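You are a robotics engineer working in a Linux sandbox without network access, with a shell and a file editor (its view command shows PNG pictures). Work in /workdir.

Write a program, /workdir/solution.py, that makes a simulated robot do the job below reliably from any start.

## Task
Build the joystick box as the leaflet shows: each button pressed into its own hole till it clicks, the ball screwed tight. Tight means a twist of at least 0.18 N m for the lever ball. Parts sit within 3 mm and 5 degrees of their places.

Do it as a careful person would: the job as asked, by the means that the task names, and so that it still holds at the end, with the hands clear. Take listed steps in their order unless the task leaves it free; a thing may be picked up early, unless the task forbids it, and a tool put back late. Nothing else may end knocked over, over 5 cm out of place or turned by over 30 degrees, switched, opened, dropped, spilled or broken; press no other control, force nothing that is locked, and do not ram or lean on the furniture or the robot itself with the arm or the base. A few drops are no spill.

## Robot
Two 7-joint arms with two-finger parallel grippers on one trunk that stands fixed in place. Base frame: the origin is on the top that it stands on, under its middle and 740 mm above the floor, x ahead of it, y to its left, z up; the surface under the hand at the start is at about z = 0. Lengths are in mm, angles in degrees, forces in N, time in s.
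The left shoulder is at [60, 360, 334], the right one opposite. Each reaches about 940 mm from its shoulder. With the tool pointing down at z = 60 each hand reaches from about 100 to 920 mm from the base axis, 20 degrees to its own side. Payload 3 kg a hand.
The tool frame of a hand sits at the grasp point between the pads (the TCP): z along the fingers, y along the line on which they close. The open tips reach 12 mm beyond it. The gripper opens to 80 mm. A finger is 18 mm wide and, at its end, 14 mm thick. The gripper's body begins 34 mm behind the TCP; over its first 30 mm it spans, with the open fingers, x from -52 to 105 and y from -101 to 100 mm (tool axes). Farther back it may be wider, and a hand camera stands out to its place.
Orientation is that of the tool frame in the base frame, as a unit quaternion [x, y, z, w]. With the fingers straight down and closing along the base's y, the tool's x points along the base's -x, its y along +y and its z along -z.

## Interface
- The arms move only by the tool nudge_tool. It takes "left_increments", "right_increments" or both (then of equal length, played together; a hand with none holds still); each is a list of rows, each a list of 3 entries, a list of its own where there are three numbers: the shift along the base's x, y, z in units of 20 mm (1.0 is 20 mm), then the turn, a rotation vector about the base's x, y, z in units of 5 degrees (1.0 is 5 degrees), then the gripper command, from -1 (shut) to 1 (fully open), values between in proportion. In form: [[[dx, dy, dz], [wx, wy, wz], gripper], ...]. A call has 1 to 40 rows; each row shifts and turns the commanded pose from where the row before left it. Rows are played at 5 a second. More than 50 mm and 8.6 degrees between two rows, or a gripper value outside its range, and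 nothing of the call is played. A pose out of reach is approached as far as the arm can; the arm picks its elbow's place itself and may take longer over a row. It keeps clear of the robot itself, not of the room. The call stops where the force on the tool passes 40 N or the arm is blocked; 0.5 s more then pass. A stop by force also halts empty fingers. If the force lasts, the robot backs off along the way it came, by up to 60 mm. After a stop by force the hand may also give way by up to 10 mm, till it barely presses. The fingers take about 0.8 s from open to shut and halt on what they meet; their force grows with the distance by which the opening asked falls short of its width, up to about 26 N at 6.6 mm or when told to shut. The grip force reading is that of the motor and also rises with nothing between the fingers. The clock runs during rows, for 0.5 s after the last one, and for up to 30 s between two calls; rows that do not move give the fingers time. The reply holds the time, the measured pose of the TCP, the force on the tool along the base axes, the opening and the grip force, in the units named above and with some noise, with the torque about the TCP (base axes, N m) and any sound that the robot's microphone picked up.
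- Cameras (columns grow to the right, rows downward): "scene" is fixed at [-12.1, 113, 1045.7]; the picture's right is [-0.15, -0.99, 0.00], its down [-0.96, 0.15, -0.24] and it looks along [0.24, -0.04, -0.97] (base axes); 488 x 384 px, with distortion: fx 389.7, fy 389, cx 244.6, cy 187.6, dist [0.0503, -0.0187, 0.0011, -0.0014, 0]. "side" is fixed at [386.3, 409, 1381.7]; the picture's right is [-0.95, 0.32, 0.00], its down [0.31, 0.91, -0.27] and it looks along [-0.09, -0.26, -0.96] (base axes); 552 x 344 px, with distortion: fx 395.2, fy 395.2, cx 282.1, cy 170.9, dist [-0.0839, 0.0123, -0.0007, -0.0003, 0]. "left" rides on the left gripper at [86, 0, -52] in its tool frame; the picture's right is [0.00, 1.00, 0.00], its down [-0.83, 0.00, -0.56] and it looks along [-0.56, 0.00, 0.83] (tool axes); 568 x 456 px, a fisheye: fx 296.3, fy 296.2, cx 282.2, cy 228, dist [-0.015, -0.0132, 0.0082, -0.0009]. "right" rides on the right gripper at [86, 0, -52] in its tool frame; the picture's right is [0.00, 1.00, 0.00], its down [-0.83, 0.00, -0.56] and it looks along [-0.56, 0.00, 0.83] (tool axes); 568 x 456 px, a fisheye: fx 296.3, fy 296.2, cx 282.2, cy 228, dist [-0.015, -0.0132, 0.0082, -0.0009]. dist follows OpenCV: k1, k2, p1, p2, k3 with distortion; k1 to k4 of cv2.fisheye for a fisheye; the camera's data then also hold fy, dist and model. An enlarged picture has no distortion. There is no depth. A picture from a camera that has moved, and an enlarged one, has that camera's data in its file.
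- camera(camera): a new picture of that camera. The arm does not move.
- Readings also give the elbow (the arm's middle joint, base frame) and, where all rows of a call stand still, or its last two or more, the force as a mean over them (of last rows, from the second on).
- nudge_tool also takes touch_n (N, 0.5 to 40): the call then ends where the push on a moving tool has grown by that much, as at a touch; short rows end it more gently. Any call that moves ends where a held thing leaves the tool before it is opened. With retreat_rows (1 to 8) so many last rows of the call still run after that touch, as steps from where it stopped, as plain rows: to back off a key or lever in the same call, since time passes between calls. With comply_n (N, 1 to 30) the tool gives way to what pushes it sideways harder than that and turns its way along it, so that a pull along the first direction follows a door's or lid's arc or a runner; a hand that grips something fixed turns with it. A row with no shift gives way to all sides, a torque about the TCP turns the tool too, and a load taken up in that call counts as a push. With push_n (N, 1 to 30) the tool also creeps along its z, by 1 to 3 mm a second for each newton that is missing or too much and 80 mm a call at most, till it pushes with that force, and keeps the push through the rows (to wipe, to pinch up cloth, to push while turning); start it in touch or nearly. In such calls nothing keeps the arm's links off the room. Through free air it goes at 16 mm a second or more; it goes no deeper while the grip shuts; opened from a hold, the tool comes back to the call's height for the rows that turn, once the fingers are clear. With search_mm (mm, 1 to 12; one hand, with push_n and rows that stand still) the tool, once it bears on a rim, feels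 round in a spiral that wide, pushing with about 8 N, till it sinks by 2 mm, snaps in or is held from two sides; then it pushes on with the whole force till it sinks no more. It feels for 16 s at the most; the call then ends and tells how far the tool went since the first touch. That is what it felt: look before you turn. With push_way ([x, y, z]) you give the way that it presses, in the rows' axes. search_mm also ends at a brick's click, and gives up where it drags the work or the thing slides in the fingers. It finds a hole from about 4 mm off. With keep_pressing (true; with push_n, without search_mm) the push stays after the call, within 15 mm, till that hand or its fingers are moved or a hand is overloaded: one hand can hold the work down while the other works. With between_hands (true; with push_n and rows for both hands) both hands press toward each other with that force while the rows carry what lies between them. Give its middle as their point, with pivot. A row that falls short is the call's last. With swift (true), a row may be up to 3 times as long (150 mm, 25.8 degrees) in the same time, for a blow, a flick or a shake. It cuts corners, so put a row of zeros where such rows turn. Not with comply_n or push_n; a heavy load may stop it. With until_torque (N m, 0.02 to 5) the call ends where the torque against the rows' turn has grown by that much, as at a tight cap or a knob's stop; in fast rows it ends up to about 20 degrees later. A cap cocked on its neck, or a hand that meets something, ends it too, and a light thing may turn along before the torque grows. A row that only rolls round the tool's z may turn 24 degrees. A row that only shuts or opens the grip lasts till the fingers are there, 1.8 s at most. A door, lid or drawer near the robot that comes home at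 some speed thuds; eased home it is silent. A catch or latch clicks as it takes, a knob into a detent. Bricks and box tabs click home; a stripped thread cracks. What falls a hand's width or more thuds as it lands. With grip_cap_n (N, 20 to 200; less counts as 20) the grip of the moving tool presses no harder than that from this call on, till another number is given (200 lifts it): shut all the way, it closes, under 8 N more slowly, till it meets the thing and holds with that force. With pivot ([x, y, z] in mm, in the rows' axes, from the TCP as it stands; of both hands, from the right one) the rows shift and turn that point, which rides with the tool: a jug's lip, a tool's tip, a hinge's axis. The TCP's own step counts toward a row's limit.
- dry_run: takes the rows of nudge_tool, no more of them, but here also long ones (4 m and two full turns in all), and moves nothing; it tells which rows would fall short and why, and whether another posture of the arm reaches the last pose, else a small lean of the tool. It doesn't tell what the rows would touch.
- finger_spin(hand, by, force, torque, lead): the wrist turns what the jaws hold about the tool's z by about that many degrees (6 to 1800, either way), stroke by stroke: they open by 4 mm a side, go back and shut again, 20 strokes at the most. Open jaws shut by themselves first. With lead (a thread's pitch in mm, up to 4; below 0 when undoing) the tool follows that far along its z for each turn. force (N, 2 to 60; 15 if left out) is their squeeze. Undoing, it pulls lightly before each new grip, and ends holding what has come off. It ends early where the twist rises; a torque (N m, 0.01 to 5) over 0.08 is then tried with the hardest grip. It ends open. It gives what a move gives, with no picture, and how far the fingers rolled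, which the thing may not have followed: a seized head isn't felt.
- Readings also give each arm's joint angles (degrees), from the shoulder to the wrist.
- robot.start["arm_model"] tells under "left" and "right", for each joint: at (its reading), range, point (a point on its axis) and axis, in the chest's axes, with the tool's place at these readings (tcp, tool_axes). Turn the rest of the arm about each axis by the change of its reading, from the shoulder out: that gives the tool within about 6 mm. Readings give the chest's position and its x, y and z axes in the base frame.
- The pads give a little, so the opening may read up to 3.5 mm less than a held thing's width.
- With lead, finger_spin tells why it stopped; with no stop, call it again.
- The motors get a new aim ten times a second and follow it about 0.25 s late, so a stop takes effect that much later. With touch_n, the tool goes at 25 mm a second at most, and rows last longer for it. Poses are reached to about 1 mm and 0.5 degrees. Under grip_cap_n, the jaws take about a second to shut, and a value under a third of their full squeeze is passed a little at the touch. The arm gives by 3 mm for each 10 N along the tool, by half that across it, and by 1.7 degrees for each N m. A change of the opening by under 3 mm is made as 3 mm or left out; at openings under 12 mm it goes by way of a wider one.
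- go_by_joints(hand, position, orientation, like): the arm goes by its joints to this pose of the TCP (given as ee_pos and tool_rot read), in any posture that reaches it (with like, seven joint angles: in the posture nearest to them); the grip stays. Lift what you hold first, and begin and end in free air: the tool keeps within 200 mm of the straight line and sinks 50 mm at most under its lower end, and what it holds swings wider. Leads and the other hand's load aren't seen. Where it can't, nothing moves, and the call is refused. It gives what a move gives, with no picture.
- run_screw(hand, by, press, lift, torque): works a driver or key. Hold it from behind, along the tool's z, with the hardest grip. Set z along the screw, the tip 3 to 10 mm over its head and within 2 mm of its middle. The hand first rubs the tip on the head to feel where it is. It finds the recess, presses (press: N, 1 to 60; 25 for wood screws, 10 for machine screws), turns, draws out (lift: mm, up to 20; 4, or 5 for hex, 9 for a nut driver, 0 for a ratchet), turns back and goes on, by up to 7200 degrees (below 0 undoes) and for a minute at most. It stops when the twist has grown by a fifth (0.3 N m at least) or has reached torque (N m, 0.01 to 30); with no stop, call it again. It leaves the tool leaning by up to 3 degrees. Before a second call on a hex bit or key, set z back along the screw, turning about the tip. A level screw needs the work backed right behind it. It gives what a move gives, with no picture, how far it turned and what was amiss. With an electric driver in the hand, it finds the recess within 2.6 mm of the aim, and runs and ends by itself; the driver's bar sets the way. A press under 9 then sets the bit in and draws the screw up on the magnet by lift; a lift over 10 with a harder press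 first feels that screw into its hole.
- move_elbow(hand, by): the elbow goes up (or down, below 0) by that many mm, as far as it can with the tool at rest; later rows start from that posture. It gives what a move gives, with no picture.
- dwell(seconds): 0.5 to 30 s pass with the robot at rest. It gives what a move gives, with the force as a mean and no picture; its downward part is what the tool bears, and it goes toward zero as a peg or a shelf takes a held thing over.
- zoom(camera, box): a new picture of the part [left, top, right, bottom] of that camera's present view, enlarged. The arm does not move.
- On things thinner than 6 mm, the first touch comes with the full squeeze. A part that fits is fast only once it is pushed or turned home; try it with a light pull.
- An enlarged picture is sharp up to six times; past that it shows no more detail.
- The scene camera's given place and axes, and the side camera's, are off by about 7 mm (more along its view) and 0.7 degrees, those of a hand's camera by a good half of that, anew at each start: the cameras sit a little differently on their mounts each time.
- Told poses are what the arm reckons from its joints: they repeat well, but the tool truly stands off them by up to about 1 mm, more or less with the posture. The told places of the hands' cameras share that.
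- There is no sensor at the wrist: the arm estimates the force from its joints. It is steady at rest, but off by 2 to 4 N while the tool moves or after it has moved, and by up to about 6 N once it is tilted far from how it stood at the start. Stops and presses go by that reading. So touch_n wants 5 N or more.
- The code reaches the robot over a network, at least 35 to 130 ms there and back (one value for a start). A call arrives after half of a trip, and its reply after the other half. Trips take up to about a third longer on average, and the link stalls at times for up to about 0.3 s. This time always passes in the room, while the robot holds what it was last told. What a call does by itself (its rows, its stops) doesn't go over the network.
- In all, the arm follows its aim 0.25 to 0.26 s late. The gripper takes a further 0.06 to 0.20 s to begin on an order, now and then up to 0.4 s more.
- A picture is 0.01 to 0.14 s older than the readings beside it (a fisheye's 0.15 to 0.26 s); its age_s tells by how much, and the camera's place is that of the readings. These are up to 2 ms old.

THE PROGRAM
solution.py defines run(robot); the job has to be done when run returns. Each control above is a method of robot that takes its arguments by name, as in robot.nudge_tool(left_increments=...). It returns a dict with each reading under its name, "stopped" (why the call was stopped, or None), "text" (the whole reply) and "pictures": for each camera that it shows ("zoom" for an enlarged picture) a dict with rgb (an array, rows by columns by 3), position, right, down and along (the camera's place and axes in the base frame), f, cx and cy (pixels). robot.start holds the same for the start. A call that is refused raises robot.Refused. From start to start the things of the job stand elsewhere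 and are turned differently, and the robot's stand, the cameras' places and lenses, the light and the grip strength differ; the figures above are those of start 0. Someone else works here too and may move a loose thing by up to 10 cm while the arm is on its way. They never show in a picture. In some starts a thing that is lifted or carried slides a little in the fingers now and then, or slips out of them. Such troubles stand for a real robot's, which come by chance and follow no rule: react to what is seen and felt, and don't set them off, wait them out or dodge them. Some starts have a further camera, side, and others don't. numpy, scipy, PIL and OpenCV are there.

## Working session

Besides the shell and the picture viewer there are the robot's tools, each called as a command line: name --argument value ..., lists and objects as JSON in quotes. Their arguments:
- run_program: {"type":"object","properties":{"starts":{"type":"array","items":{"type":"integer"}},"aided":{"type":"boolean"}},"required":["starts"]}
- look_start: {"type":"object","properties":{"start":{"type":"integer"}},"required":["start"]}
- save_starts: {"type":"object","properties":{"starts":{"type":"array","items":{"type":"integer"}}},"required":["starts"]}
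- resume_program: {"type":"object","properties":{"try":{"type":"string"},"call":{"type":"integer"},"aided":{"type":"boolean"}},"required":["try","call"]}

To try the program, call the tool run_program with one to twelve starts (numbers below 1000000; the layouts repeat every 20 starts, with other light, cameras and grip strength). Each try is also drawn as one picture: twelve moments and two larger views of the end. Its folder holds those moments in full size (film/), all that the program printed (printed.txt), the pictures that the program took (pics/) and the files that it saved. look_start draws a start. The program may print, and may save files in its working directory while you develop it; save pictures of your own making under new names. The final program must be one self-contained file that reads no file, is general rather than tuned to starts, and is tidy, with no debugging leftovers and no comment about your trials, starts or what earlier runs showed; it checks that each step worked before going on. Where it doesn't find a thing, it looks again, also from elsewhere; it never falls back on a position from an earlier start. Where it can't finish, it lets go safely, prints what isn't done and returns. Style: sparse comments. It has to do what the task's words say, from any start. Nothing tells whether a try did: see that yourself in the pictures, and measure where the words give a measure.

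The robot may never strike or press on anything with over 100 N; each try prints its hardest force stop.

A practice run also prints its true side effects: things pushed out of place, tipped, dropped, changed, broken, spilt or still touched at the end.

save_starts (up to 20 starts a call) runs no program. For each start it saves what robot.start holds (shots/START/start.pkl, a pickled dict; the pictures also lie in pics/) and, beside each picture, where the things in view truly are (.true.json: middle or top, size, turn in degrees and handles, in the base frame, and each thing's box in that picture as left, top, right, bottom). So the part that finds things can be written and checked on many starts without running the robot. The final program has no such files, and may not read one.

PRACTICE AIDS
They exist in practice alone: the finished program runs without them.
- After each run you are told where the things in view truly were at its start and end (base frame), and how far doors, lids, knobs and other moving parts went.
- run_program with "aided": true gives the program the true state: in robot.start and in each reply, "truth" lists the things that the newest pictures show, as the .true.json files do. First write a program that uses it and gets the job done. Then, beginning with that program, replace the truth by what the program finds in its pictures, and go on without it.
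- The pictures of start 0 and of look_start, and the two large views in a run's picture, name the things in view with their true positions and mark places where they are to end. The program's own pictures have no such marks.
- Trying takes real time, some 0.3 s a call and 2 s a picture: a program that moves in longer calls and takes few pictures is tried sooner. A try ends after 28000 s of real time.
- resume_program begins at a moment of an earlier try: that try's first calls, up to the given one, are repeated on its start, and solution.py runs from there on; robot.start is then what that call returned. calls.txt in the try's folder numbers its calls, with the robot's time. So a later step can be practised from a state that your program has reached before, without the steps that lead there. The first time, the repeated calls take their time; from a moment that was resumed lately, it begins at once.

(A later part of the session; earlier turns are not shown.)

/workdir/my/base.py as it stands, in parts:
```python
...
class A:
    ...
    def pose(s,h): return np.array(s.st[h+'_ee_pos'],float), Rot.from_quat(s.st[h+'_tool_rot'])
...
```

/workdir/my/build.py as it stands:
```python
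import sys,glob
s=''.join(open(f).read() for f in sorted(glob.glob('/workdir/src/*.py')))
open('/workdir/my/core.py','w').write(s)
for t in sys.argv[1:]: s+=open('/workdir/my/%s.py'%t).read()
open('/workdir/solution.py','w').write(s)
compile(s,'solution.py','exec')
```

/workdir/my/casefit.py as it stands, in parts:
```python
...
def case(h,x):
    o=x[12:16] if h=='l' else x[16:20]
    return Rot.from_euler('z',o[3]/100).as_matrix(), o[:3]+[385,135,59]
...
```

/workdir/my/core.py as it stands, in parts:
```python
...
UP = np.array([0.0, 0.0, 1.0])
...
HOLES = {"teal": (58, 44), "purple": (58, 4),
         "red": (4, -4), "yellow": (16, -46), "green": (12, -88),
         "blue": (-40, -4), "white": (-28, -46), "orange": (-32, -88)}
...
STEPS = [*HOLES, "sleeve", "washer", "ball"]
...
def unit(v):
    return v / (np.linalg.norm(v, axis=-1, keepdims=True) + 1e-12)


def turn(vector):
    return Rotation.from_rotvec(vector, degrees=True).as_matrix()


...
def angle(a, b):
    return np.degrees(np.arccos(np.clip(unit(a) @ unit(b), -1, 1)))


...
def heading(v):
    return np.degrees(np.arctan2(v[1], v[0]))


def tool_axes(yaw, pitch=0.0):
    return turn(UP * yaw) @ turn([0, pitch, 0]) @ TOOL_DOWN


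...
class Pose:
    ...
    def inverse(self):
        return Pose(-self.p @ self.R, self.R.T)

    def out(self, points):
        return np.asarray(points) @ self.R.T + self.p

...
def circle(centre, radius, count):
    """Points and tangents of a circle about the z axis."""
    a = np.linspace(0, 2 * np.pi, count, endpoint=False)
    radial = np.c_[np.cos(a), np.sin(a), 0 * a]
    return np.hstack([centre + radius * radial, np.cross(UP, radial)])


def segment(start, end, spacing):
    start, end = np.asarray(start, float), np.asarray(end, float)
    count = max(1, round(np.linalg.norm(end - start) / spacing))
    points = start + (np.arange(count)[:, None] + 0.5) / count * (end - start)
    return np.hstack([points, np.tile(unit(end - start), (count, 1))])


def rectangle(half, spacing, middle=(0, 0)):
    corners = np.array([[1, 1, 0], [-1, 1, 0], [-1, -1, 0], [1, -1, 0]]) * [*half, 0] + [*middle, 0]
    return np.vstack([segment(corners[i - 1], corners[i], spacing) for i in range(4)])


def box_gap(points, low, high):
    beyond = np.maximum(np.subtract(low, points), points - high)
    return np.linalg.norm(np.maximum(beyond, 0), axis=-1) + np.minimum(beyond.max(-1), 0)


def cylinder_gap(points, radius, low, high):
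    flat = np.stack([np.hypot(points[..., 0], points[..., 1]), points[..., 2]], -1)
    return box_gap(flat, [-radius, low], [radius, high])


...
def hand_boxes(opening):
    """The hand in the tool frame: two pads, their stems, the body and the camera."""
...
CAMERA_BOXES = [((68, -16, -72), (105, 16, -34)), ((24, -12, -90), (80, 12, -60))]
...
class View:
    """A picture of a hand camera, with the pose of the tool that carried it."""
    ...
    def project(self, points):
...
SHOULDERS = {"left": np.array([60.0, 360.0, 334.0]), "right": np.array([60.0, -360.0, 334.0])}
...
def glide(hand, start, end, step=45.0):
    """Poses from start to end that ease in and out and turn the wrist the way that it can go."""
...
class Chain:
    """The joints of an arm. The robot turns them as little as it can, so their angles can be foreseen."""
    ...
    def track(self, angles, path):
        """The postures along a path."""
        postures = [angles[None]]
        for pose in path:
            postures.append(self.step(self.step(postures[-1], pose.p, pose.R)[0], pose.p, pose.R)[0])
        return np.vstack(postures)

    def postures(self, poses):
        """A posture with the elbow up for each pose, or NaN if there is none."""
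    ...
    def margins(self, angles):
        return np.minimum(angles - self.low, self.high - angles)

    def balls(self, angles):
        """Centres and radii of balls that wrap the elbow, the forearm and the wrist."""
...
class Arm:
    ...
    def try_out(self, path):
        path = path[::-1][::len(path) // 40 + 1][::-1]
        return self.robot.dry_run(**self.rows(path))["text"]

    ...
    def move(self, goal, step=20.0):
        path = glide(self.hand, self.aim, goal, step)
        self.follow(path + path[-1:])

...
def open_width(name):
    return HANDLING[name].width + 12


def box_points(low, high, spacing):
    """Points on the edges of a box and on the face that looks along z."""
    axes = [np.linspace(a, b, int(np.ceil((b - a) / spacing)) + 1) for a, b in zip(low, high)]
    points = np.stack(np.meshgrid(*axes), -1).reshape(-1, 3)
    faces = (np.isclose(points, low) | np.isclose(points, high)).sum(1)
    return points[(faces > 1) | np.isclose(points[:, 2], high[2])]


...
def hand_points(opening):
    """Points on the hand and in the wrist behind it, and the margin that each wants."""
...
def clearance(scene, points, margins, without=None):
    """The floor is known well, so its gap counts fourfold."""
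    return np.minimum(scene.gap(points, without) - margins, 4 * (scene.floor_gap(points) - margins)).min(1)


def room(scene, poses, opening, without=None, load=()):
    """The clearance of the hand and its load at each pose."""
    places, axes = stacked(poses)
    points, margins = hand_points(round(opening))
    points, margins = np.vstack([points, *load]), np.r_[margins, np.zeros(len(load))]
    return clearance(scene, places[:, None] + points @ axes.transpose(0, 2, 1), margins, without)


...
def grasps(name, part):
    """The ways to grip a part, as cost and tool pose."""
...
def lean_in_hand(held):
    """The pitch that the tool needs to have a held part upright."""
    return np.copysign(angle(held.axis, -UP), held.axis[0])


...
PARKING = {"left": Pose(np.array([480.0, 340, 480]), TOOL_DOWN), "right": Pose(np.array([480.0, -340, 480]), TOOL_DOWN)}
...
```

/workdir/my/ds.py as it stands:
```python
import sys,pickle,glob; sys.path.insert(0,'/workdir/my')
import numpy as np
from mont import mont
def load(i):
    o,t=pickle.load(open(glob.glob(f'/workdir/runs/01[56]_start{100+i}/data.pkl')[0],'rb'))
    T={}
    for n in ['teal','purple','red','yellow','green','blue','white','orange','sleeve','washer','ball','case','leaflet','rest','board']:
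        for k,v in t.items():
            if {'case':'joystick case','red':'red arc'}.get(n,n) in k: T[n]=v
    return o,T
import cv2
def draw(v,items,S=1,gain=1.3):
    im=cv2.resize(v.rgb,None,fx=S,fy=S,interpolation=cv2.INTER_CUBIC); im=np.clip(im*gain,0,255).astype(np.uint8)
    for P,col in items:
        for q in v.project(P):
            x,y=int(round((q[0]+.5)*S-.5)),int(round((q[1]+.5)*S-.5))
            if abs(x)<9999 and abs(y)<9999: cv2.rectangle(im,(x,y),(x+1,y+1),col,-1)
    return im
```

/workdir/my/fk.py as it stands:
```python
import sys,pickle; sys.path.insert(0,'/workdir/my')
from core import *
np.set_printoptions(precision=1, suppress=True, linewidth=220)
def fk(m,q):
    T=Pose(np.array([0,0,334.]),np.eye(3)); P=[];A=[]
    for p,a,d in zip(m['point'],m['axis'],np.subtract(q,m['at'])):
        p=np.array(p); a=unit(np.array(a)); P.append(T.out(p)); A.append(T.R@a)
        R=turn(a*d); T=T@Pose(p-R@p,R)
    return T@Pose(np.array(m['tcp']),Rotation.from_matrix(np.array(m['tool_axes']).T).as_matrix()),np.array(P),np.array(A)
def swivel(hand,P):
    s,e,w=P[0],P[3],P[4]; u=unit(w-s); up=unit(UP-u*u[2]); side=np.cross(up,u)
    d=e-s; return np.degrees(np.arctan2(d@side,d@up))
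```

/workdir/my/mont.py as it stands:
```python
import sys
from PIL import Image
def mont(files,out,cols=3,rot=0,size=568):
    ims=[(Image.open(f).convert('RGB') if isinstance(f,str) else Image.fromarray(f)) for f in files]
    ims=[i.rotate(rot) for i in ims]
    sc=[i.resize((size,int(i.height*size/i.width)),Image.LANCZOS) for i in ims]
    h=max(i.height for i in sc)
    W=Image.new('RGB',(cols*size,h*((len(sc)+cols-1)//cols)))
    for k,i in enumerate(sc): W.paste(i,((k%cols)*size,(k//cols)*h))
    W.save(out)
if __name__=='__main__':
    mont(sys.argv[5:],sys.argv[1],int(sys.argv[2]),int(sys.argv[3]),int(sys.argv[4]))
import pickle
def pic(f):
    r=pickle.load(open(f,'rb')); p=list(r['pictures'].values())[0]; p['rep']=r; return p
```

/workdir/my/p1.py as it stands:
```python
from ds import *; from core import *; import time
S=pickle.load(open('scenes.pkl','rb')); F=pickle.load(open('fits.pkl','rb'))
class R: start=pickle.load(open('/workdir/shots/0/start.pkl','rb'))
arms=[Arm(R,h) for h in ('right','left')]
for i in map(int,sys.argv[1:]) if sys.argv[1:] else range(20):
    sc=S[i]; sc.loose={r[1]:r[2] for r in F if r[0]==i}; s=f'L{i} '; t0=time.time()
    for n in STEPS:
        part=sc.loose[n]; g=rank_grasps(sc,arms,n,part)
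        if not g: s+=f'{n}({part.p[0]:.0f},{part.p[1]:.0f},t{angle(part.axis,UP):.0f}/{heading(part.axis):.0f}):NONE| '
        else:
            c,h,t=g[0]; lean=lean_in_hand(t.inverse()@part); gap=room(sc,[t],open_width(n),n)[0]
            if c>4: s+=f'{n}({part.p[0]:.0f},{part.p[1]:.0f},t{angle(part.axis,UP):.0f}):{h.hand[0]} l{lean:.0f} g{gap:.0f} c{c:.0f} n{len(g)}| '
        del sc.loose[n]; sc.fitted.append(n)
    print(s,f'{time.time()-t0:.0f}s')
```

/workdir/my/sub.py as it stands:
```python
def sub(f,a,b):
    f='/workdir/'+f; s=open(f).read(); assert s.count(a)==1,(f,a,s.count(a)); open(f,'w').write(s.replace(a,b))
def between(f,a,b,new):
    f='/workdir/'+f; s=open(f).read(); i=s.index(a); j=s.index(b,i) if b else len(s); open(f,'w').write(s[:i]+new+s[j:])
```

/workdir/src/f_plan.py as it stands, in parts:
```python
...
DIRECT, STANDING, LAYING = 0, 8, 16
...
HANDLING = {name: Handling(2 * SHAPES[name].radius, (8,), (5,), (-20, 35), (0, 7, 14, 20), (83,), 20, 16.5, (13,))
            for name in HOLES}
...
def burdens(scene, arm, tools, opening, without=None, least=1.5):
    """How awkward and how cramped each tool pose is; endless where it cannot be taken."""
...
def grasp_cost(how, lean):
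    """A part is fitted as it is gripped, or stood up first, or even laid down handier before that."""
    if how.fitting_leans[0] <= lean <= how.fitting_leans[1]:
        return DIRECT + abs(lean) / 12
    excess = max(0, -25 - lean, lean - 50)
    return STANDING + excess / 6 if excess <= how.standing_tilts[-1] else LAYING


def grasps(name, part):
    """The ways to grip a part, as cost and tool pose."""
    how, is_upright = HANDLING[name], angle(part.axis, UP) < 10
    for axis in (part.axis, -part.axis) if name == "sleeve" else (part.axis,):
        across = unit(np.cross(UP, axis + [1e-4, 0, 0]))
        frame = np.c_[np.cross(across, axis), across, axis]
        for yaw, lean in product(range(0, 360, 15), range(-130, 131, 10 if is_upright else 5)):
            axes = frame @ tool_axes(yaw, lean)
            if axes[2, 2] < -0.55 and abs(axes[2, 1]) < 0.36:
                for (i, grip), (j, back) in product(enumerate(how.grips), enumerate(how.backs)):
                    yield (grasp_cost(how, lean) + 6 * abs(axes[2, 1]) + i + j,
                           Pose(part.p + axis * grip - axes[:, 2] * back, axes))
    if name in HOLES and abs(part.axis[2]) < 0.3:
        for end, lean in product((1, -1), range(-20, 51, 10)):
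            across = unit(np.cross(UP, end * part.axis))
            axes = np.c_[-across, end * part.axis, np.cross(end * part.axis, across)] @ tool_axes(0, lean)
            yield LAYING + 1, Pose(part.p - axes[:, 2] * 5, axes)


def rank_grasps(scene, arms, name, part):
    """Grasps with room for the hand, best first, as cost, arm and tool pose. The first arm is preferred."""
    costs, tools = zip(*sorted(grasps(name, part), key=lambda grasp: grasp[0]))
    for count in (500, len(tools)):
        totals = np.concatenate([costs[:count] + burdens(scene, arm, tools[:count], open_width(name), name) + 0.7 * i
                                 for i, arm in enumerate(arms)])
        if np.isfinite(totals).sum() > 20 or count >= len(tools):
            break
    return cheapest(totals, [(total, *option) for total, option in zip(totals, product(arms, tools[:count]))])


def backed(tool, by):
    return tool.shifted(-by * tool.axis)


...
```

```bash
cd /workdir/my && cat > p2.py <<'E'
from ds import *; from core import *; import time
np.set_printoptions(precision=0, suppress=True, linewidth=220)
S=pickle.load(open('scenes.pkl','rb')); F=pickle.load(open('fits.pkl','rb'))
class R: start=pickle.load(open('/workdir/shots/0/start.pkl','rb'))
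arms=[Arm(R,h) for h in ('right','left')]
for a in sys.argv[1:]:
    i,n=a.split(':'); i=int(i)
    sc=S[i]; sc.loose={r[1]:r[2] for r in F if r[0]==i}; sc.fitted=STEPS[:STEPS.index(n)]
    for m in sc.fitted: del sc.loose[m]
    part=sc.loose[n]; print(a,part.p,part.axis*100,'near',{m:(q.p-part.p)[:2] for m,q in sc.loose.items() if 0<np.linalg.norm(q.p-part.p)<110},'case',sc.case.p)
    costs,tools=zip(*grasps(n,part)); hg=room(sc,tools,open_width(n),n)
    for arm in arms:
        q=arm.chain.postures(tools); mg=arm.chain.margins(q); ag=clearance(sc,*arm.chain.balls(np.nan_to_num(q)))
        v=np.nan_to_num(np.min([mg.min(1)-3,ag,hg-1.5],axis=0),nan=-999)
        for k in np.argsort(-v)[:3]:
            print('  ',arm.hand[0],f'c{costs[k]:.0f} lean {lean_in_hand(tools[k].inverse()@part):.0f} tail',-tools[k].axis*100,'q',q[k],f'mg {mg[k].min():.0f} arm {ag[k]:.0f} hand {hg[k]:.0f}')
E
python3 p2.py 13:red 14:teal 14:red 16:red 17:green 1:orange 6:white 14:white
```

```text
13:red [ 199. -288.   16.] [-99.   1.  12.] near {} case [385. -15.  59.]
   r c16 lean 130 tail [73. -1. 69.] q [ 19.  17.  -1. 166.  20.  45.  -2.] mg 8 arm 33 hand -4
   r c16 lean 125 tail [67. -1. 75.] q [ 20.  14.  -0. 169.  21.  39.  -2.] mg 5 arm 21 hand -5
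   r c16 lean -105 tail [37. -0. 93.] q [  67.    9.  -27.  178.   59.   21. -201.] mg -4 arm -6 hand 10
   l c18 lean -90 tail [12. 26. 96.] q [  67.   44.   12.  109.    9.   15. -114.] mg 48 arm 7 hand -1
   l c18 lean -85 tail [ 3. 26. 97.] q [  70.   44.    8.  110.   -1.   13. -103.] mg 46 arm -3 hand 2
   l c18 lean -95 tail [20. 26. 95.] q [  64.   45.   14.  107.   18.   18. -124.] mg 51 arm 14 hand -3
14:teal [ 243. -353.   13.] [  6. -99.  12.] near {} case [335.  85.  59.]
   r c17 lean -90 tail [49. 14. 86.] q [ -4.  12.   7. 170. -16.  29.  17.] mg 4 arm 18 hand -6
   r c17 lean -90 tail [33. 14. 93.] q [  17.   10.  -14.  176.  -18.   15. -162.] mg -2 arm -8 hand -2
   r c17 lean -90 tail [64. 13. 76.] q [ -2.  16.   6. 163. -10.  41.  13.] mg 11 arm 42 hand -8
   l c17 lean -90 tail [33. 14. 93.] q [  65.   59.   10.   76.   18.   46. -120.] mg 36 arm 8 hand -2
   l c17 lean -90 tail [49. 14. 86.] q [71. 62. -3. 69. 40. 59. 48.] mg 29 arm 8 hand -6
   l c18 lean 85 tail [26.  5. 97.] q [  62.   63.   16.   69.    0.   52. -198.] mg 11 arm -2 hand -7
14:red [ 149. -270.   16.] [-99.   2.  12.] near {} case [335.  85.  59.]
   r c16 lean 130 tail [73. -1. 68.] q [ 35.  16.  -5. 171.  36.  42.  -7.] mg 3 arm 16 hand -17
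   r c18 lean 115 tail [53. 23. 82.] q [ 37.  10.   4. 177.  22.  29.  23.] mg -3 arm -4 hand -18
   r c16 lean 125 tail [67. -1. 74.] q [ 37.  13.  -4. 174.  39.  37.  -7.] mg 0 arm 5 hand -20
   l c16 lean 130 tail [73. -1. 68.] q [73. 53. -2. 88. 50. 69. 39.] mg 46 arm -8 hand -17
   l c18 lean 115 tail [53. 23. 82.] q [ 75.  44.   2. 104.  58.  41.  25.] mg 55 arm -18 hand -18
   l c16 lean 125 tail [67. -1. 74.] q [75. 51. -2. 91. 47. 64. 41.] mg 48 arm -16 hand -20
16:red [ 196. -207.   16.] [-99.  -7.  12.] near {'white': array([86., 39.]), 'orange': array([ -2., -42.])} case [386. 135.  59.]
   r c16 lean 130 tail [73.  5. 68.] q [ 39.  19.  -3. 159.  32.  49.   0.] mg 15 arm 56 hand -10
   r c16 lean -95 tail [21.  2. 98.] q [  99.   13.  -33.  172.   82.   18. -200.] mg 2 arm 10 hand -10
   r c16 lean 95 tail [21.  2. 98.] q [ 41.  10.  20. 174.  69.   7. -12.] mg -0 arm 4 hand -10
   l c16 lean 130 tail [73.  5. 68.] q [ 67.  46.  -2. 101.  51.  65.  34.] mg 53 arm 21 hand -10
   l c16 lean 90 tail [12.  1. 99.] q [ 81.  37.  -4. 116.  19.  29.  65.] mg 54 arm -6 hand -10
   l c16 lean -90 tail [12.  1. 99.] q [  72.   37.    4.  117.    9.   28. -109.] mg 57 arm -0 hand -10
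17:green [155.  16.  16.] [-99. -10.  14.] near {} case [334.  35.  59.]
   r c16 lean 120 tail [61.  6. 79.] q [ 67.  25.  -1. 140.  48.  47.  18.] mg 34 arm 48 hand -0
   r c16 lean 125 tail [68.  7. 73.] q [ 66.  27.  -2. 138.  48.  53.  16.] mg 36 arm 49 hand -3
   r c16 lean 130 tail [74.  7. 67.] q [ 65.  29.  -3. 135.  49.  59.  14.] mg 39 arm 47 hand -5
   l c16 lean 120 tail [61.  6. 79.] q [ 65.  22.  -1. 147.  59.  43.  15.] mg 27 arm 57 hand -0
   l c18 lean -80 tail [-6. 25. 97.] q [103.  28. -34. 164. -35. -28. -64.] mg 5 arm 28 hand -2
   l c16 lean 125 tail [68.  7. 73.] q [ 64.  24.  -2. 145.  59.  49.  14.] mg 29 arm 64 hand -3
1:orange [ 256. -345.   16.] [  3. -99.  13.] near {} case [385.  85.  59.]
   r c18 lean 75 tail [ 25. -13.  96.] q [  17.    9.   -6.  175.   50.   15. -128.] mg -1 arm 3 hand -1
   r c18 lean -70 tail [ 25. -22.  94.] q [ -7.   9.  12. 174.  49.  16.  48.] mg -0 arm 4 hand -3
   r c13 lean 70 tail [ 25. -22.  94.] q [  27.   10.  -18.  173.   60.   20. -139.] mg 1 arm 8 hand -3
   l c18 lean 80 tail [26. -4. 97.] q [  63.   65.   14.   62.    0.   61. -201.] mg 8 arm 6 hand 2
   l c18 lean 85 tail [26.  4. 97.] q [  60.   62.   16.   70.    0.   52. -202.] mg 7 arm 11 hand 2
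   l c18 lean -85 tail [26.  4. 97.] q [ 71.  61.   1.  70.  18.  53. -30.] mg 30 arm -1 hand 2
6:white [ 108. -231.   15.] [  0.   0. 100.] near {} case [385. -15.  59.]
   r c8 lean 50 tail [72. 27. 64.] q [ 56.  16.  -6. 167.  33.  48.  -4.] mg 7 arm 27 hand 2
   r c8 lean 50 tail [31. 70. 64.] q [ 64.  17.   3. 165.   1.  49.   1.] mg 9 arm -1 hand -1
   r c8 lean 50 tail [62. 45. 64.] q [ 59.  16.  -3. 166.  22.  48.  -2.] mg 8 arm 32 hand -3
   l c8 lean 50 tail [62. 45. 64.] q [ 75.  39.   2. 117.  89.  44.  33.] mg 57 arm -5 hand -3
   l c9 lean -30 tail [20. 46. 87.] q [  51.   46.   40.  121.   64.  -11. -104.] mg 22 arm -7 hand 5
   l c8 lean 50 tail [72. 27. 64.] q [ 75.  41.  -0. 111.  73.  53.  35.] mg 58 arm -9 hand 2
14:white [  68. -171.   15.] [  0.  -0. 100.] near {} case [335.  85.  59.]
   r c8 lean 50 tail [68. 35. 64.] q [ 74.  18.  -7. 162.  42.  52.  -2.] mg 12 arm 6 hand 7
   r c8 lean 50 tail [75. 16. 64.] q [ 73.  17.  -9. 165.  55.  51.  -4.] mg 9 arm 36 hand 1
   r c2 lean -20 tail [19. 29. 94.] q [ 114.    7.  -21.  175.   45.   20. -189.] mg -1 arm 3 hand 5
   l c8 lean 50 tail [75. 16. 64.] q [ 78.  36.  -1. 121.  71.  55.  29.] mg 53 arm -2 hand 1
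   l c9 lean -30 tail [27. 42. 87.] q [  51.   43.   41.  118.  126.   -7. -173.] mg 26 arm -5 hand -3
   l c8 lean 50 tail [68. 35. 64.] q [ 78.  34.   1. 126.  87.  47.  27.] mg 48 arm -6 hand 7
```

```bash
cd /workdir/my && python3 - <<'E'
from sub import *
between('src/f_plan.py','def grasps(name, part):','def backed(','''def grasps(name, part):
    """The ways to grip a part, as cost and tool pose: across its axis, or a lying button from any side."""
    how, is_upright, yaws = HANDLING[name], angle(part.axis, UP) < 10, np.arange(0, 360, 7.5)
    for axis in (part.axis, -part.axis) if name == "sleeve" else (part.axis,):
        across = unit(np.cross(UP, axis + [1e-4, 0, 0]))
        frame = np.c_[np.cross(across, axis), across, axis]
        for lean in range(-130, 131, 5):
            for axes in frame @ turn(np.outer(yaws, UP)) @ tool_axes(0, lean):
                if axes[2, 2] < -0.55 and abs(axes[2, 1]) < 0.36:
                    for (i, grip), (j, back) in product(enumerate(how.grips), enumerate(how.backs)):
                        yield (grasp_cost(how, lean) + 6 * abs(axes[2, 1]) + i + j,
                               Pose(part.p + axis * grip - axes[:, 2] * back, axes))
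    if name in HOLES and not is_upright:
        for yaw, lean, back in product(yaws, range(-20, 51, 10), (5, 8)):
            axes = tool_axes(yaw, lean)
            yield LAYING + back / 2, Pose(part.p - axes[:, 2] * back, axes)


def rank_grasps(scene, arms, name, part):
    """Grasps with room for the hand, best first, as cost, arm and tool pose. The first arm is preferred."""
    options, ranked = sorted(grasps(name, part), key=lambda grasp: grasp[0]), []
    for first in range(0, len(options), 250):
        costs, tools = zip(*options[first:first + 250])
        for i, arm in enumerate(arms):
            totals = costs + burdens(scene, arm, tools, open_width(name), name) + 0.7 * i
            ranked += [(total, arm, tool) for total, tool in zip(totals, tools) if np.isfinite(total)]
        if sum(total < costs[-1] + 4 for total, _, _ in ranked) > 40:
            break
    return sorted(ranked, key=lambda option: option[0])


''')
sub('src/f_plan.py','''    how, is_upright, yaws = HANDLING[name], angle(part.axis, UP) < 10, np.arange(0, 360, 7.5)''','''    how, yaws = HANDLING[name], np.arange(0, 360, 7.5)''')
sub('src/f_plan.py','''name in HOLES and not is_upright:''','''name in HOLES and angle(part.axis, UP) > 45:''')
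E
python3 build.py; sed -i 's/if c>4:/if c>6:/' p1.py; time python3 p1.py
```

```text
L0 teal(317,-280,t86):r l60 g14 c14 n112|  6s
L1 blue(432,-344,t83):r l60 g28 c12 n110| orange(256,-345,t83):r l113 g14 c21 n49|  10s
L2 red(137,-215,t0):l l-20 g5 c9 n68|  7s
L3 white(117,-162,t0):r l35 g29 c6 n74|  9s
L4 ball(300,477,t0):l l5 g11 c9 n242|  7s
L5 red(194,-145,t83):r l95 g12 c19 n112| yellow(440,-344,t83):r l60 g29 c12 n83|  6s
L6 red(246,-398,t0):r l35 g21 c6 n81| white(108,-231,t0):r l55 g6 c14 n7|  7s
L7 red(194,-154,t83):r l-75 g20 c16 n77| white(196,-260,t83):r l125 g13 c20 n67|  6s
L8 white(90,-135,t0):r l35 g14 c6 n43|  9s
L9 yellow(301,-445,t83):r l60 g19 c14 n117| green(198,-220,t83):r l125 g23 c18 n93|  8s
L10 green(130,-34,t0):l l35 g6 c8 n28| white(151,-130,t83):r l120 g25 c18 n54|  10s
L11 blue(403,-288,t80):r l55 g20 c12 n134|  6s
L12 red(209,-293,t21):l l-30 g10 c13 n41|  9s
L13 red(199,-288,t83):l l-103 g19 c23 n15| yellow(350,-435,t83):r l60 g29 c13 n68|  6s
L14 teal(243,-353,t83):r l-60 g12 c22 n104| red(149,-270,t83/179):NONE| white(68,-171,t0):r l50 g11 c10 n8| ball(290,437,t0):l l-5 g10 c10 n225|  10s
L15 white(140,-188,t0):r l35 g23 c6 n95| sleeve(535,241,t64):l l-70 g8 c21 n121| ball(276,459,t0):l l5 g10 c9 n242|  10s
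L16 red(196,-207,t83):r l84 g3 c27 n17| orange(195,-249,t83):r l125 g19 c19 n64|  8s
L17 red(111,-209,t0):r l45 g10 c11 n23| green(155,16,t82/-174):NONE|  8s
L18 green(116,62,t0):l l-15 g3 c9 n60| white(139,-237,t0):l l-20 g7 c8 n40|  8s
L19 red(107,-191,t0):r l35 g22 c8 n46| ball(267,447,t0):l l5 g11 c9 n228|  7s
real	2m38.644s
user	2m33.123s
sys	0m4.894s
```

```bash
cd /workdir/my && python3 p2.py 14:red 17:green; cat >> p2.py <<'E'
    k=np.argsort(-hg)[:4]; print('best hand',[(round(hg[j]),tuple((-tools[j].axis*100).round()),round(heading(-tools[j].R[:,0]))) for j in k])
E
python3 p2.py 14:red 17:green | grep best; cat showdry.py; ls ../runs/011_start0 ../runs/012_start0
```

```text
14:red [ 149. -270.   16.] [-99.   2.  12.] near {} case [335.  85.  59.]
   r c20 lean 85 tail [ 0. 77. 64.] q [ 47.  18.  14. 167. -35.  48.   8.] mg 7 arm 19 hand -10
   r c17 lean 125 tail [67. 10. 73.] q [ 36.  13.  -2. 173.  31.  37.   6.] mg 1 arm 8 hand -12
   r c20 lean -102 tail [33.  9. 94.] q [ 109.   12.  -46.  180.   76.   24. -210.] mg -6 arm -13 hand -12
   l c20 lean -97 tail [24. 24. 94.] q [ 71.  41.  11. 112.  31.  19. -86.] mg 52 arm -5 hand -6
   l c20 lean -95 tail [21. 27. 94.] q [ 71.  41.  11. 113.  31.  15. -78.] mg 48 arm -5 hand -7
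   l c20 lean -99 tail [27. 21. 94.] q [ 71.  42.  10. 110.  31.  23. -93.] mg 56 arm -6 hand -7
17:green [155.  16.  16.] [-99. -10.  14.] near {} case [334.  35.  59.]
   r c20 lean 98 tail [ 30. -17.  94.] q [ 68.  20.   9. 150.  73.  17.  35.] mg 24 arm -0 hand 2
   r c17 lean 120 tail [62. -5. 78.] q [ 67.  24.  -1. 142.  57.  45.   6.] mg 32 arm 51 hand -0
   r c16 lean 120 tail [61.  6. 79.] q [ 67.  25.  -1. 140.  48.  47.  18.] mg 34 arm 48 hand -0
   l c17 lean 120 tail [62. -5. 78.] q [ 66.  23.  -1. 144.  49.  46.  27.] mg 30 arm 54 hand -0
   l c16 lean 120 tail [61.  6. 79.] q [ 65.  22.  -1. 147.  59.  43.  15.] mg 27 arm 57 hand -0
   l c17 lean 120 tail [60. 17. 78.] q [ 65.  21.  -1. 149.  69.  42.   3.] mg 25 arm 59 hand -1
best hand [(-6, (np.float64(24.0), np.float64(24.0), np.float64(94.0)), -135), (-7, (np.float64(21.0), np.float64(27.0), np.float64(94.0)), -128), (-7, (np.float64(27.0), np.float64(21.0), np.float64(94.0)), -142), (-8, (np.float64(27.0), np.float64(21.0), np.float64(94.0)), -142)]
best hand [(4, (np.float64(14.0), np.float64(-11.0), np.float64(98.0)), -38), (4, (np.float64(-0.0), np.float64(-0.0), np.float64(100.0)), -38), (2, (np.float64(-0.0), np.float64(-0.0), np.float64(100.0)), -135), (2, (np.float64(30.0), np.float64(-17.0), np.float64(94.0)), -30)]
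import pickle,sys,re,collections
o=pickle.load(open(sys.argv[1],'rb'))
def code(t):
    if 'every row' in t: return '##'
    c='j' if 'at its end' in t else 'b' if "robot's body" in t else 'o' if 'other arm' in t else 's' if 'itself' in t else '?'
    return c+('+' if 'another posture' in t else '.')
for h in ('right','left'):
  print(h,'yaw -180..150; pitch blocks',sorted({k[3] for k in o}))
  for p in dict.fromkeys(k[1] for k in o):
    print(f'{str(p):13}',' | '.join(''.join(code(o[h,p,y,pi]) for y in range(-180,180,30)) for pi in sorted({k[3] for k in o})))
print(collections.Counter(re.sub(r'[-\d.]+','N',re.sub(r'^.*?\(row','',t)) for t in o.values()).most_common(14))
../runs/011_start0:
calls.txt
dry.pkl
film
film.png
pics
printed.txt
solution.py

../runs/012_start0:
calls.txt
film
film.png
h0.pkl
h1.pkl
pics
printed.txt
solution.py
```

```bash
cd /workdir/my && cat > t_body.py <<'E'

import pickle
def run(robot):
    rng = np.random.default_rng(3); D = []
    arms = {h: Arm(robot, h) for h in SHOULDERS}
    for b in arms.values(): b.move(Pose(np.r_[b.pose.p[:2], 420], b.pose.R), 45)
    def body(P):
        return np.min([box_gap(P, [-60, -50, 0], [60, 50, 2000]), box_gap(P, [0, -30, 60], [85, 30, 170]), *(cylinder_gap(P - s, 98, -400, 60) for s in SHOULDERS.values())], axis=0)
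    pts, mg = hand_points(46)
    for h, a in arms.items():
        for b in arms.values(): b.move(PARKING[b.hand], 45)
        a.opening = 46
        a.move(Pose(np.array([380., -120 if h == 'right' else -50, 220]), tool_axes(0)), 45)
        tools = []
        for k in range(9000):
            if k % 2: c, r, az = SHOULDERS['right'] * [1, 1, 0], rng.uniform(110, 200), rng.uniform(-10, 90)
            else: c, r, az = np.zeros(3), rng.uniform(90, 190), rng.uniform(-80, 60)
            tools.append(Pose(c + turn(UP * az)[:, 0] * r + UP * 22, tool_axes(rng.uniform(0, 360), rng.uniform(-25, 55))))
        q = a.chain.postures(tools); ok = a.chain.margins(q).min(1) > 5
        c, r = a.chain.balls(np.nan_to_num(q)); ag = (body(c) - r).min(1); n = 0
        for t, o, g, qq in zip(tools, ok, ag, q):
            hg = (body(t.out(pts)) - mg).min()
            if not o or not -35 < min(g, hg) < 5: continue
            path = glide(h, a.aim, backed(t, 65)) + glide(h, backed(t, 65), t)
            qs = a.chain.track(a.angles, path)
            if a.chain.margins(qs).min() < 2: continue
            D.append(dict(hand=h, p=t.p, R=t.R, q=qs[-1], rows=len(path), text=a.try_out(path))); n += 1
            if n >= 330: break
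    pickle.dump(({k: v for k, v in robot.start.items() if k != 'pictures'}, D), open('body.pkl', 'wb'))
E
python3 build.py t_body
```

```text
(no output)
```

run_program --starts '[14]'

```text
start 14: the program ran to its end; ended at 100 s after 668 calls; force stops 0; side effects: none; picture: runs/021_start14/film.png
truly, at the start (base frame, mm): shaft sleeve middle [464.0, 206.0, 25.0], turned 114.0 degrees; dust washer middle [275.0, 311.0, 22.0], turned 90.0 degrees; large red arcade button middle [148.0, -269.0, 16.0], turned -53.0 degrees; large yellow arcade button middle [446.0, -216.0, 24.0], turned 131.0 degrees; large green arcade button middle [185.0, 72.0, 24.0], turned -92.0 degrees; large blue arcade button middle [278.0, -209.0, 24.0], turned 14.0 degrees; large white arcade button middle [67.0, -170.0, 15.0], turned 139.0 degrees; large orange arcade button middle [345.0, -257.0, 24.0], turned 22.0 degrees; small teal arcade button middle [242.0, -353.0, 13.0], turned 42.0 degrees; small purple arcade button middle [437.0, -143.0, 24.0], turned 167.0 degrees; lever ball middle [290.0, 436.0, 26.0], turned 65.0 degrees; joystick box leaflet middle [589.0, 99.0, 133.0], turned -90.0 degrees; joystick case middle [335.0, 85.0, 55.0], turned -90.0 degrees; grey project board middle [325.0, 85.0, 5.0], turned -90.0 degrees; peg rest middle [275.0, 345.0, 17.0], turned -90.0 degrees
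truly, at the end (base frame, mm): shaft sleeve middle [464.0, 206.0, 25.0], turned 114.0 degrees; dust washer middle [275.0, 311.0, 22.0], turned 90.0 degrees; large red arcade button middle [148.0, -269.0, 16.0], turned -53.0 degrees; large yellow arcade button middle [446.0, -216.0, 24.0], turned 131.0 degrees; large green arcade button middle [185.0, 72.0, 24.0], turned -92.0 degrees; large blue arcade button middle [278.0, -209.0, 24.0], turned 14.0 degrees; large white arcade button middle [67.0, -170.0, 15.0], turned 139.0 degrees; large orange arcade button middle [345.0, -257.0, 24.0], turned 22.0 degrees; small teal arcade button middle [242.0, -353.0, 13.0], turned 42.0 degrees; small purple arcade button middle [437.0, -143.0, 24.0], turned 167.0 degrees; lever ball middle [290.0, 436.0, 26.0], turned 65.0 degrees; joystick case middle [335.0, 85.0, 55.0], turned -90.0 degrees; grey project board middle [325.0, 85.0, 5.0], turned -90.0 degrees; joystick box leaflet middle [589.0, 99.0, 133.0], turned -90.0 degrees
```

```bash
cd /workdir/my && cat > e4.py <<'E'
from fk import *
import re,collections
S,D=pickle.load(open('/workdir/runs/021_start14/body.pkl','rb')); CH={h:Chain(S,h) for h in SHOULDERS}
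print(collections.Counter(re.sub(r'[-\d.]+','N',re.sub(r'^.*?\(row','',d['text']))[:90] for d in D).most_common(8))
boxes=hand_boxes(46)+CAMERA_BOXES
grp={'fing':boxes[:6],'body':boxes[6:8],'black':boxes[8:9],'cam':boxes[9:]}
G={k:np.vstack([box_points(*b,10) for b in v]) for k,v in grp.items()}
rows=[]
for d in D:
    T=Pose(d['p'],d['R']); c,r=CH[d['hand']].balls(d['q'][None]); c=c[0]
    ok='every row' in d['text']
    f={}
    for nm,cen in (('base',SHOULDERS['right']*[1,1,0]),('mast',np.zeros(3))):
        R=lambda P:np.hypot(*(P-cen)[:,:2].T)
        for k,P in G.items(): f[nm,k]=R(T.out(P)).min()
        f[nm,'w7']=R(T.out(-np.outer([135,175,215,260],UP))).min()
        f[nm,'wrist']=R(c[3:4]).min(); f[nm,'bulge']=R(c[4:]).min(); f[nm,'fore']=R(c[2:3]).min()
    rows.append((ok,d['hand'],f,d))
for nm in ('base','mast'):
    for k in [*G,'w7','wrist','bulge','fore']:
        print(nm,k,{h:np.sort([f[nm,k] for ok,hh,f,_ in rows if ok and hh==h])[:5].round() for h in SHOULDERS})
print(sum(r[0] for r in rows),len(rows))
pickle.dump(rows,open('/tmp/rows.pkl','wb'))
E
python3 e4.py
```

```text
[('every row is in reach', 519), (" N: the arm would meet the robot's body; short by N mm and N degrees; no clear posture rea", 130), (" N: the arm would meet the robot's body; short by N mm and N degrees; another posture of t", 6), (' N: the arm would meet the other arm; short by N mm and N degrees; another posture of the ', 3), (' N: the arm would meet the other arm; short by N mm and N degrees; no clear posture reache', 2)]
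base fing {'left': array([111., 116., 116., 117., 117.]), 'right': array([ 96., 101., 107., 108., 108.])}
base body {'left': array([91., 92., 94., 94., 94.]), 'right': array([94., 95., 95., 96., 97.])}
base black {'left': array([106., 106., 108., 109., 111.]), 'right': array([161., 165., 168., 169., 172.])}
base cam {'left': array([91., 94., 95., 96., 97.]), 'right': array([88., 90., 91., 92., 93.])}
base w7 {'left': array([145., 152., 157., 163., 163.]), 'right': array([224., 224., 224., 225., 225.])}
base wrist {'left': array([216., 218., 223., 225., 232.]), 'right': array([211., 212., 213., 217., 218.])}
base bulge {'left': array([172., 176., 179., 180., 183.]), 'right': array([162., 164., 170., 171., 173.])}
base fore {'left': array([322., 332., 342., 345., 347.]), 'right': array([175., 184., 184., 184., 185.])}
mast fing {'left': array([44., 54., 58., 60., 60.]), 'right': array([46., 48., 56., 58., 59.])}
mast body {'left': array([24., 26., 28., 31., 35.]), 'right': array([30., 33., 34., 34., 38.])}
mast black {'left': array([55., 64., 72., 77., 78.]), 'right': array([51., 55., 61., 63., 74.])}
mast cam {'left': array([25., 32., 33., 37., 37.]), 'right': array([31., 33., 36., 37., 38.])}
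mast w7 {'left': array([ 95.,  98.,  98.,  99., 101.]), 'right': array([ 97.,  97., 100., 100., 101.])}
mast wrist {'left': array([120., 124., 127., 138., 138.]), 'right': array([ 65.,  77., 102., 103., 110.])}
mast bulge {'left': array([ 88.,  95.,  99., 110., 117.]), 'right': array([82., 95., 96., 97., 97.])}
mast fore {'left': array([147., 156., 167., 175., 184.]), 'right': array([120., 128., 132., 135., 146.])}
519 660
```

```bash
cd /workdir/my && cat > e5.py <<'E'
from fk import *
rows=pickle.load(open('/tmp/rows.pkl','rb'))
K=['fing','body','black','cam','w7','wrist','bulge','fore']
bad=[(f,h,d) for ok,h,f,d in rows if not ok]
m=[(f,h,d) for f,h,d in bad if min(f['base',k] for k in K[:4])>110]
print(len(bad),len(m))
for f,h,d in m[:40:2]: print(h[0],d['p'][:2].round(),'mast',np.array([f['mast',k] for k in K]).round(),'base',np.array([f['base',k] for k in K]).round(),d['text'].split('(row')[1][:6],d['rows'],d['text'].split('short by')[1][:8],'o' if 'other arm' in d['text'] else '')
for k in K[:4]:
    others=[j for j in K[:4] if j!=k]
    for lo in range(70,110,5):
        s=[ok for ok,h,f,d in rows if lo<=f['base',k]<lo+5 and min(f['base',j] for j in others)>100]
        print(k,lo,f'{sum(s)}/{len(s)}',end='; ')
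    print()
E
python3 e5.py
python3 - <<'E'
import cv2,glob
ims=[]
for s in (14,17,0):
    for c in ('scene','side'):
        f=glob.glob(f'/workdir/shots/{s}/pics/000_{c}.png')
        if f: ims.append(cv2.resize(cv2.imread(f[0]),(480,360)))
import numpy as np
while len(ims)%3: ims.append(ims[0]*0)
cv2.imwrite('/tmp/m.png',np.vstack([np.hstack(ims[i:i+3]) for i in range(0,len(ims),3)]))
E
```

```text
141 13
l [ 170. -209.] mast [206. 165. 258. 247. 273. 241. 162. 217.] base [176. 144. 126. 201. 159. 251. 251. 394.]  20: t 23  4.0 mm  o
l [  89. -107.] mast [126. 146. 187.  87. 233. 241. 180. 228.] base [188. 116. 184. 217. 189. 257. 223. 401.]  14: t 18  4.0 mm  
r [68. 80.] mast [ 88. 117. 152.  70. 214. 239. 173. 205.] base [410. 416. 475. 403. 540. 539. 469. 408.]  17: t 20  7.0 mm  
r [81. 93.] mast [109. 134. 172.  81. 227. 242. 178. 214.] base [422. 416. 485. 410. 543. 529. 462. 401.]  16: t 19  8.0 mm  
r [130. 138.] mast [172. 187. 232. 123. 269. 262. 186. 220.] base [474. 469. 536. 438. 576. 544. 466. 407.]  14: t 18  4.0 mm  
r [  79. -127.] mast [ 79.  37. 119. 127. 150. 183. 122. 239.] base [203. 213. 268. 196. 332. 331. 303. 272.]  18: t 19  19.0 mm 
r [97. 91.] mast [109. 137. 175.  95. 237. 262. 188. 215.] base [426. 440. 492. 414. 555. 557. 481. 419.]  17: t 21  6.0 mm  
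fing 70 0/0; fing 75 0/0; fing 80 0/0; fing 85 0/0; fing 90 0/0; fing 95 0/0; fing 100 0/0; fing 105 1/1; 
body 70 0/12; body 75 0/8; body 80 0/18; body 85 0/13; body 90 7/17; body 95 7/13; body 100 12/12; body 105 7/7; 
black 70 0/0; black 75 0/0; black 80 0/0; black 85 0/3; black 90 0/1; black 95 0/0; black 100 0/0; black 105 4/5; 
cam 70 0/3; cam 75 0/4; cam 80 0/5; cam 85 1/6; cam 90 10/11; cam 95 10/12; cam 100 15/16; cam 105 6/6; 
```

View /tmp/m.png

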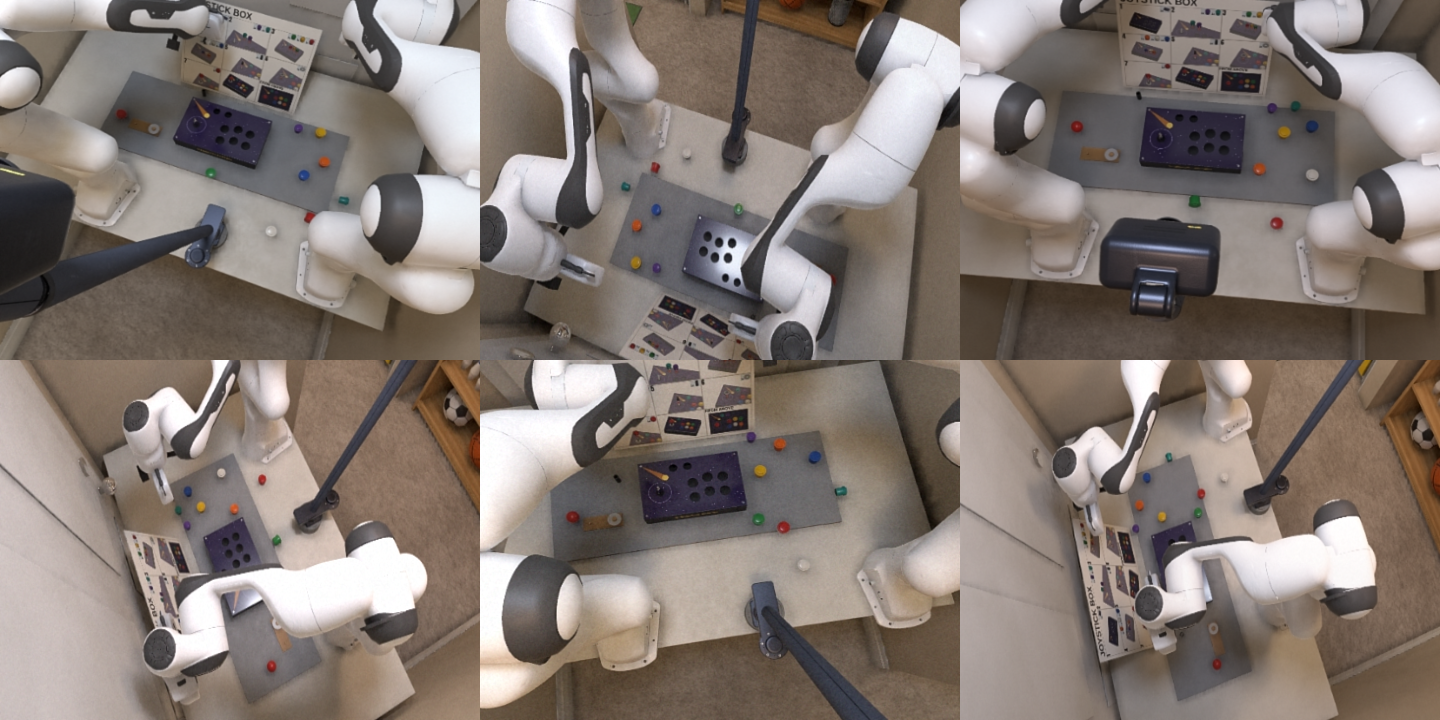

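```bash
cd /workdir/my && cat > e6.py <<'E'
from fk import *
rows=pickle.load(open('/tmp/rows.pkl','rb'))
boxes=hand_boxes(46)+CAMERA_BOXES
P0=np.vstack([box_points(*b,8) for b in boxes])
P=np.vstack([Pose(d['p'],d['R']).out(P0) for ok,h,f,d in rows if ok])
for z in range(0,200,20):
    Q=P[(P[:,2]>=z)&(P[:,2]<z+20)]
    r=np.hypot(Q[:,0]-60,Q[:,1]+360); az=heading((Q-[60,-360,0]).T)
    print(z,'mast minx by y',[int(Q[(abs(Q[:,1]-y)<8),0].min()) if (abs(Q[:,1]-y)<8).any() else None for y in range(-75,76,15)],'base r by az',[int(r[abs(az-a)<15].min()) if (abs(az-a)<15).any() else None for a in range(-15,106,30)])
E
python3 e6.py
cat > e7.py <<'E'
from ds import *; from core import *
C=pickle.load(open('cal.pkl','rb')); print(type(C), list(C)[:4] if isinstance(C,dict) else len(C))
o,T=load(17); print(list(o))
E
python3 e7.py; sed -n 1,12p o7.py
```

```text
0 mast minx by y [33, 37, 42, 39, 49, 58, 57, 58, 40, 39, 38] base r by az [117, 99, 104, 111, 149]
20 mast minx by y [28, 27, 36, 33, 44, 42, 41, 44, 36, 35, 39] base r by az [107, 96, 100, 107, 124]
40 mast minx by y [-9, -8, 0, 15, 26, 32, 27, 12, 0, -3, 2] base r by az [95, 97, 97, 100, 97]
60 mast minx by y [-6, -7, -4, 15, 27, 32, 27, 12, 0, -3, 18] base r by az [95, 92, 94, 91, 94]
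80 mast minx by y [-6, -7, -6, 5, 28, 31, 31, -1, 0, -2, 16] base r by az [90, 100, 94, 99, 96]
100 mast minx by y [-15, -9, -6, 5, 7, 30, 15, -1, 6, -1, -6] base r by az [92, 93, 93, 97, 102]
120 mast minx by y [-9, -8, 2, 4, 25, 30, 23, -1, 0, 0, -1] base r by az [90, 88, 88, 93, 104]
140 mast minx by y [9, 15, 39, 58, 63, 55, 62, 34, 30, 24, 17] base r by az [106, 108, 110, 112, 128]
160 mast minx by y [None, None, None, None, None, None, None, None, None, None, None] base r by az [None, None, None, None, None]
180 mast minx by y [None, None, None, None, None, None, None, None, None, None, None] base r by az [None, None, None, None, None]
<class 'dict'> [(0, 'left'), (0, 'right'), (1, 'left'), (1, 'right')]
['farleft', 'farright', 'zteal', 'hteal', 'zpurple', 'hpurple', 'zsleeve', 'hsleeve', 'nearleft', 'nearright', 'zred', 'hred', 'zyellow', 'hyellow', 'zgreen', 'hgreen', 'zblue', 'hblue', 'zwhite', 'hwhite', 'zorange', 'horange', 'zwasher', 'hwasher', 'zball', 'hball', 'cleft0', 'cleft0z', 'cleft1', 'cleft1z', 'cleft2', 'cleft2z', 'cright0', 'cright0z', 'cright1', 'cright1z', 'cright2', 'cright2z']
from ds import *; from core import *; import time
from multiprocessing import Pool
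cal=pickle.load(open('cal.pkl','rb')); S=pickle.load(open('scenes.pkl','rb'))
def one(i):
    o,T=load(i); rng=np.random.default_rng(i); out=[]
    for n in STEPS:
        h=o['h'+n]; v=View(*o['z'+n],cal[i,h][0],80); c=np.array(T[n]['centre']); t0=time.time()
        g=GroundMap(View(*o['near'+h],cal[i,h][0],80),S[i]) if n in('teal','sleeve') or h!=h0 else g; h0=h
        near=v.eye.p+(c-v.eye.p)*(v.eye.p[2]-20)/(v.eye.p[2]-c[2])+np.r_[rng.uniform(-6,6,2),0]
        p,s=examine(v,S[i],n,near,g.white); dt=time.time()-t0
        s2=examine(v,S[i],LOOKALIKES[n],near,g.white)[1] if n in LOOKALIKES else 0
        out.append((i,n,p,s,s2,p.p-c,angle(p.axis,UP),T[n]['tilt'],colour_share(v,n,p,g.white),dt))
```

```bash
cd /workdir/my && cat > e7.py <<'E'
from ds import *; from core import *
cal=pickle.load(open('cal.pkl','rb')); ims=[]
for i,k,h in ((17,'nearleft','left'),(17,'nearright','right'),(14,'nearright','right')):
    o,T=load(i); v=View(*o[k],cal[i,h][0],80)
    it=[(circle(UP*0,50,50)[:,:3],(0,255,0)),(circle(UP*60,32,30)[:,:3],(255,255,0)),(rectangle((42.5,30),6,(42.5,0))[:,:3]+UP*170,(255,0,0)),(segment([0,0,0],[0,0,300],10)[:,:3],(0,255,255))]
    it+=[(circle(np.array([60,-360,z]),r,60)[:,:3],(255,0,255)) for z,r in ((0,90),(120,60))]
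    im=draw(v,it,2); c=(v.project(np.array([0,0,90.]))*2).astype(int)
    im=cv2.copyMakeBorder(im,300,300,300,300,0); ims.append(im[c[1]+100:c[1]+500,c[0]+90:c[0]+510])
cv2.imwrite('/tmp/m.png',np.hstack(ims)[...,::-1])
E
python3 e7.py
```

```text
(no output)
```

View /tmp/m.png

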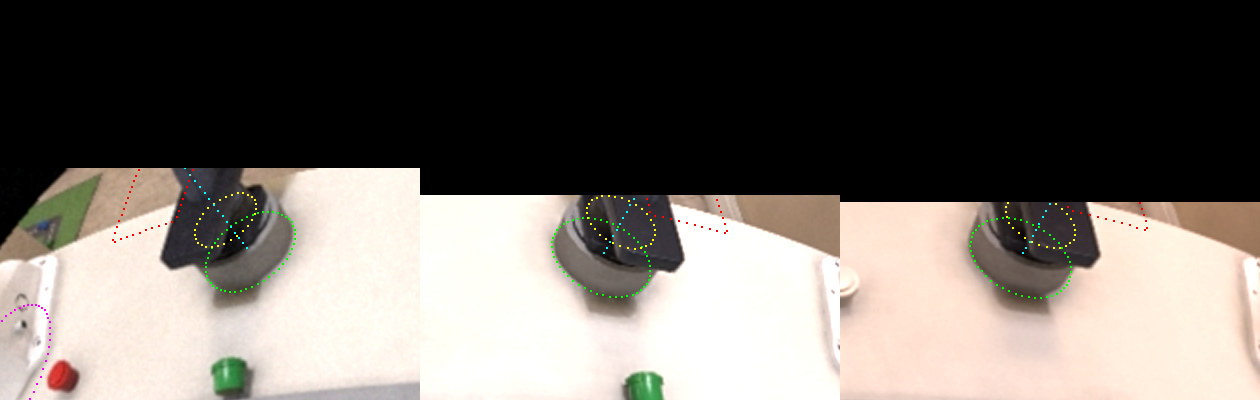

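```bash
cd /workdir/my && cat > e8.py <<'E'
from ds import *; from core import *
from scipy.optimize import least_squares
cal=pickle.load(open('cal.pkl','rb')); o,T=load(17)
V=[View(*o[k],cal[17,h][0],80) for k,h in (('nearleft','left'),('nearright','right'))]
C=[(v.project(np.array([0,0,90.]))*2).astype(int)-[210,200] for v in V]
for a,b in (((162,257),(645-420,262)),((197,260),(683-420,258)),((168,268),(650-420,267))):
    r=least_squares(lambda p:np.r_[V[0].project(p)*2-C[0]-a,V[1].project(p)*2-C[1]-b],[60,0,80.]); print(r.x.round(),r.fun.round())
ims=[]
for v in V:
    it=[(rectangle((42,27),4,(42,0))[:,:3]+UP*z,c) for z,c in ((60,(0,255,0)),(80,(255,255,0)))]
    im=draw(v,it,5,2.0); c=(v.project(np.array([40,0,70.]))*5).astype(int)
    im=cv2.copyMakeBorder(im,300,300,300,300,0); ims.append(im[c[1]+130:c[1]+480,c[0]+50:c[0]+550])
cv2.imwrite('/tmp/m.png',np.hstack(ims)[...,::-1])
E
python3 e8.py
```

```text
[ 82. -12. 116.] [ 2.  7.  1. -6.]
[ 82.  19. 115.] [-1. -5. -1.  5.]
[ 88.  -8. 112.] [ 1.  2.  0. -2.]
```

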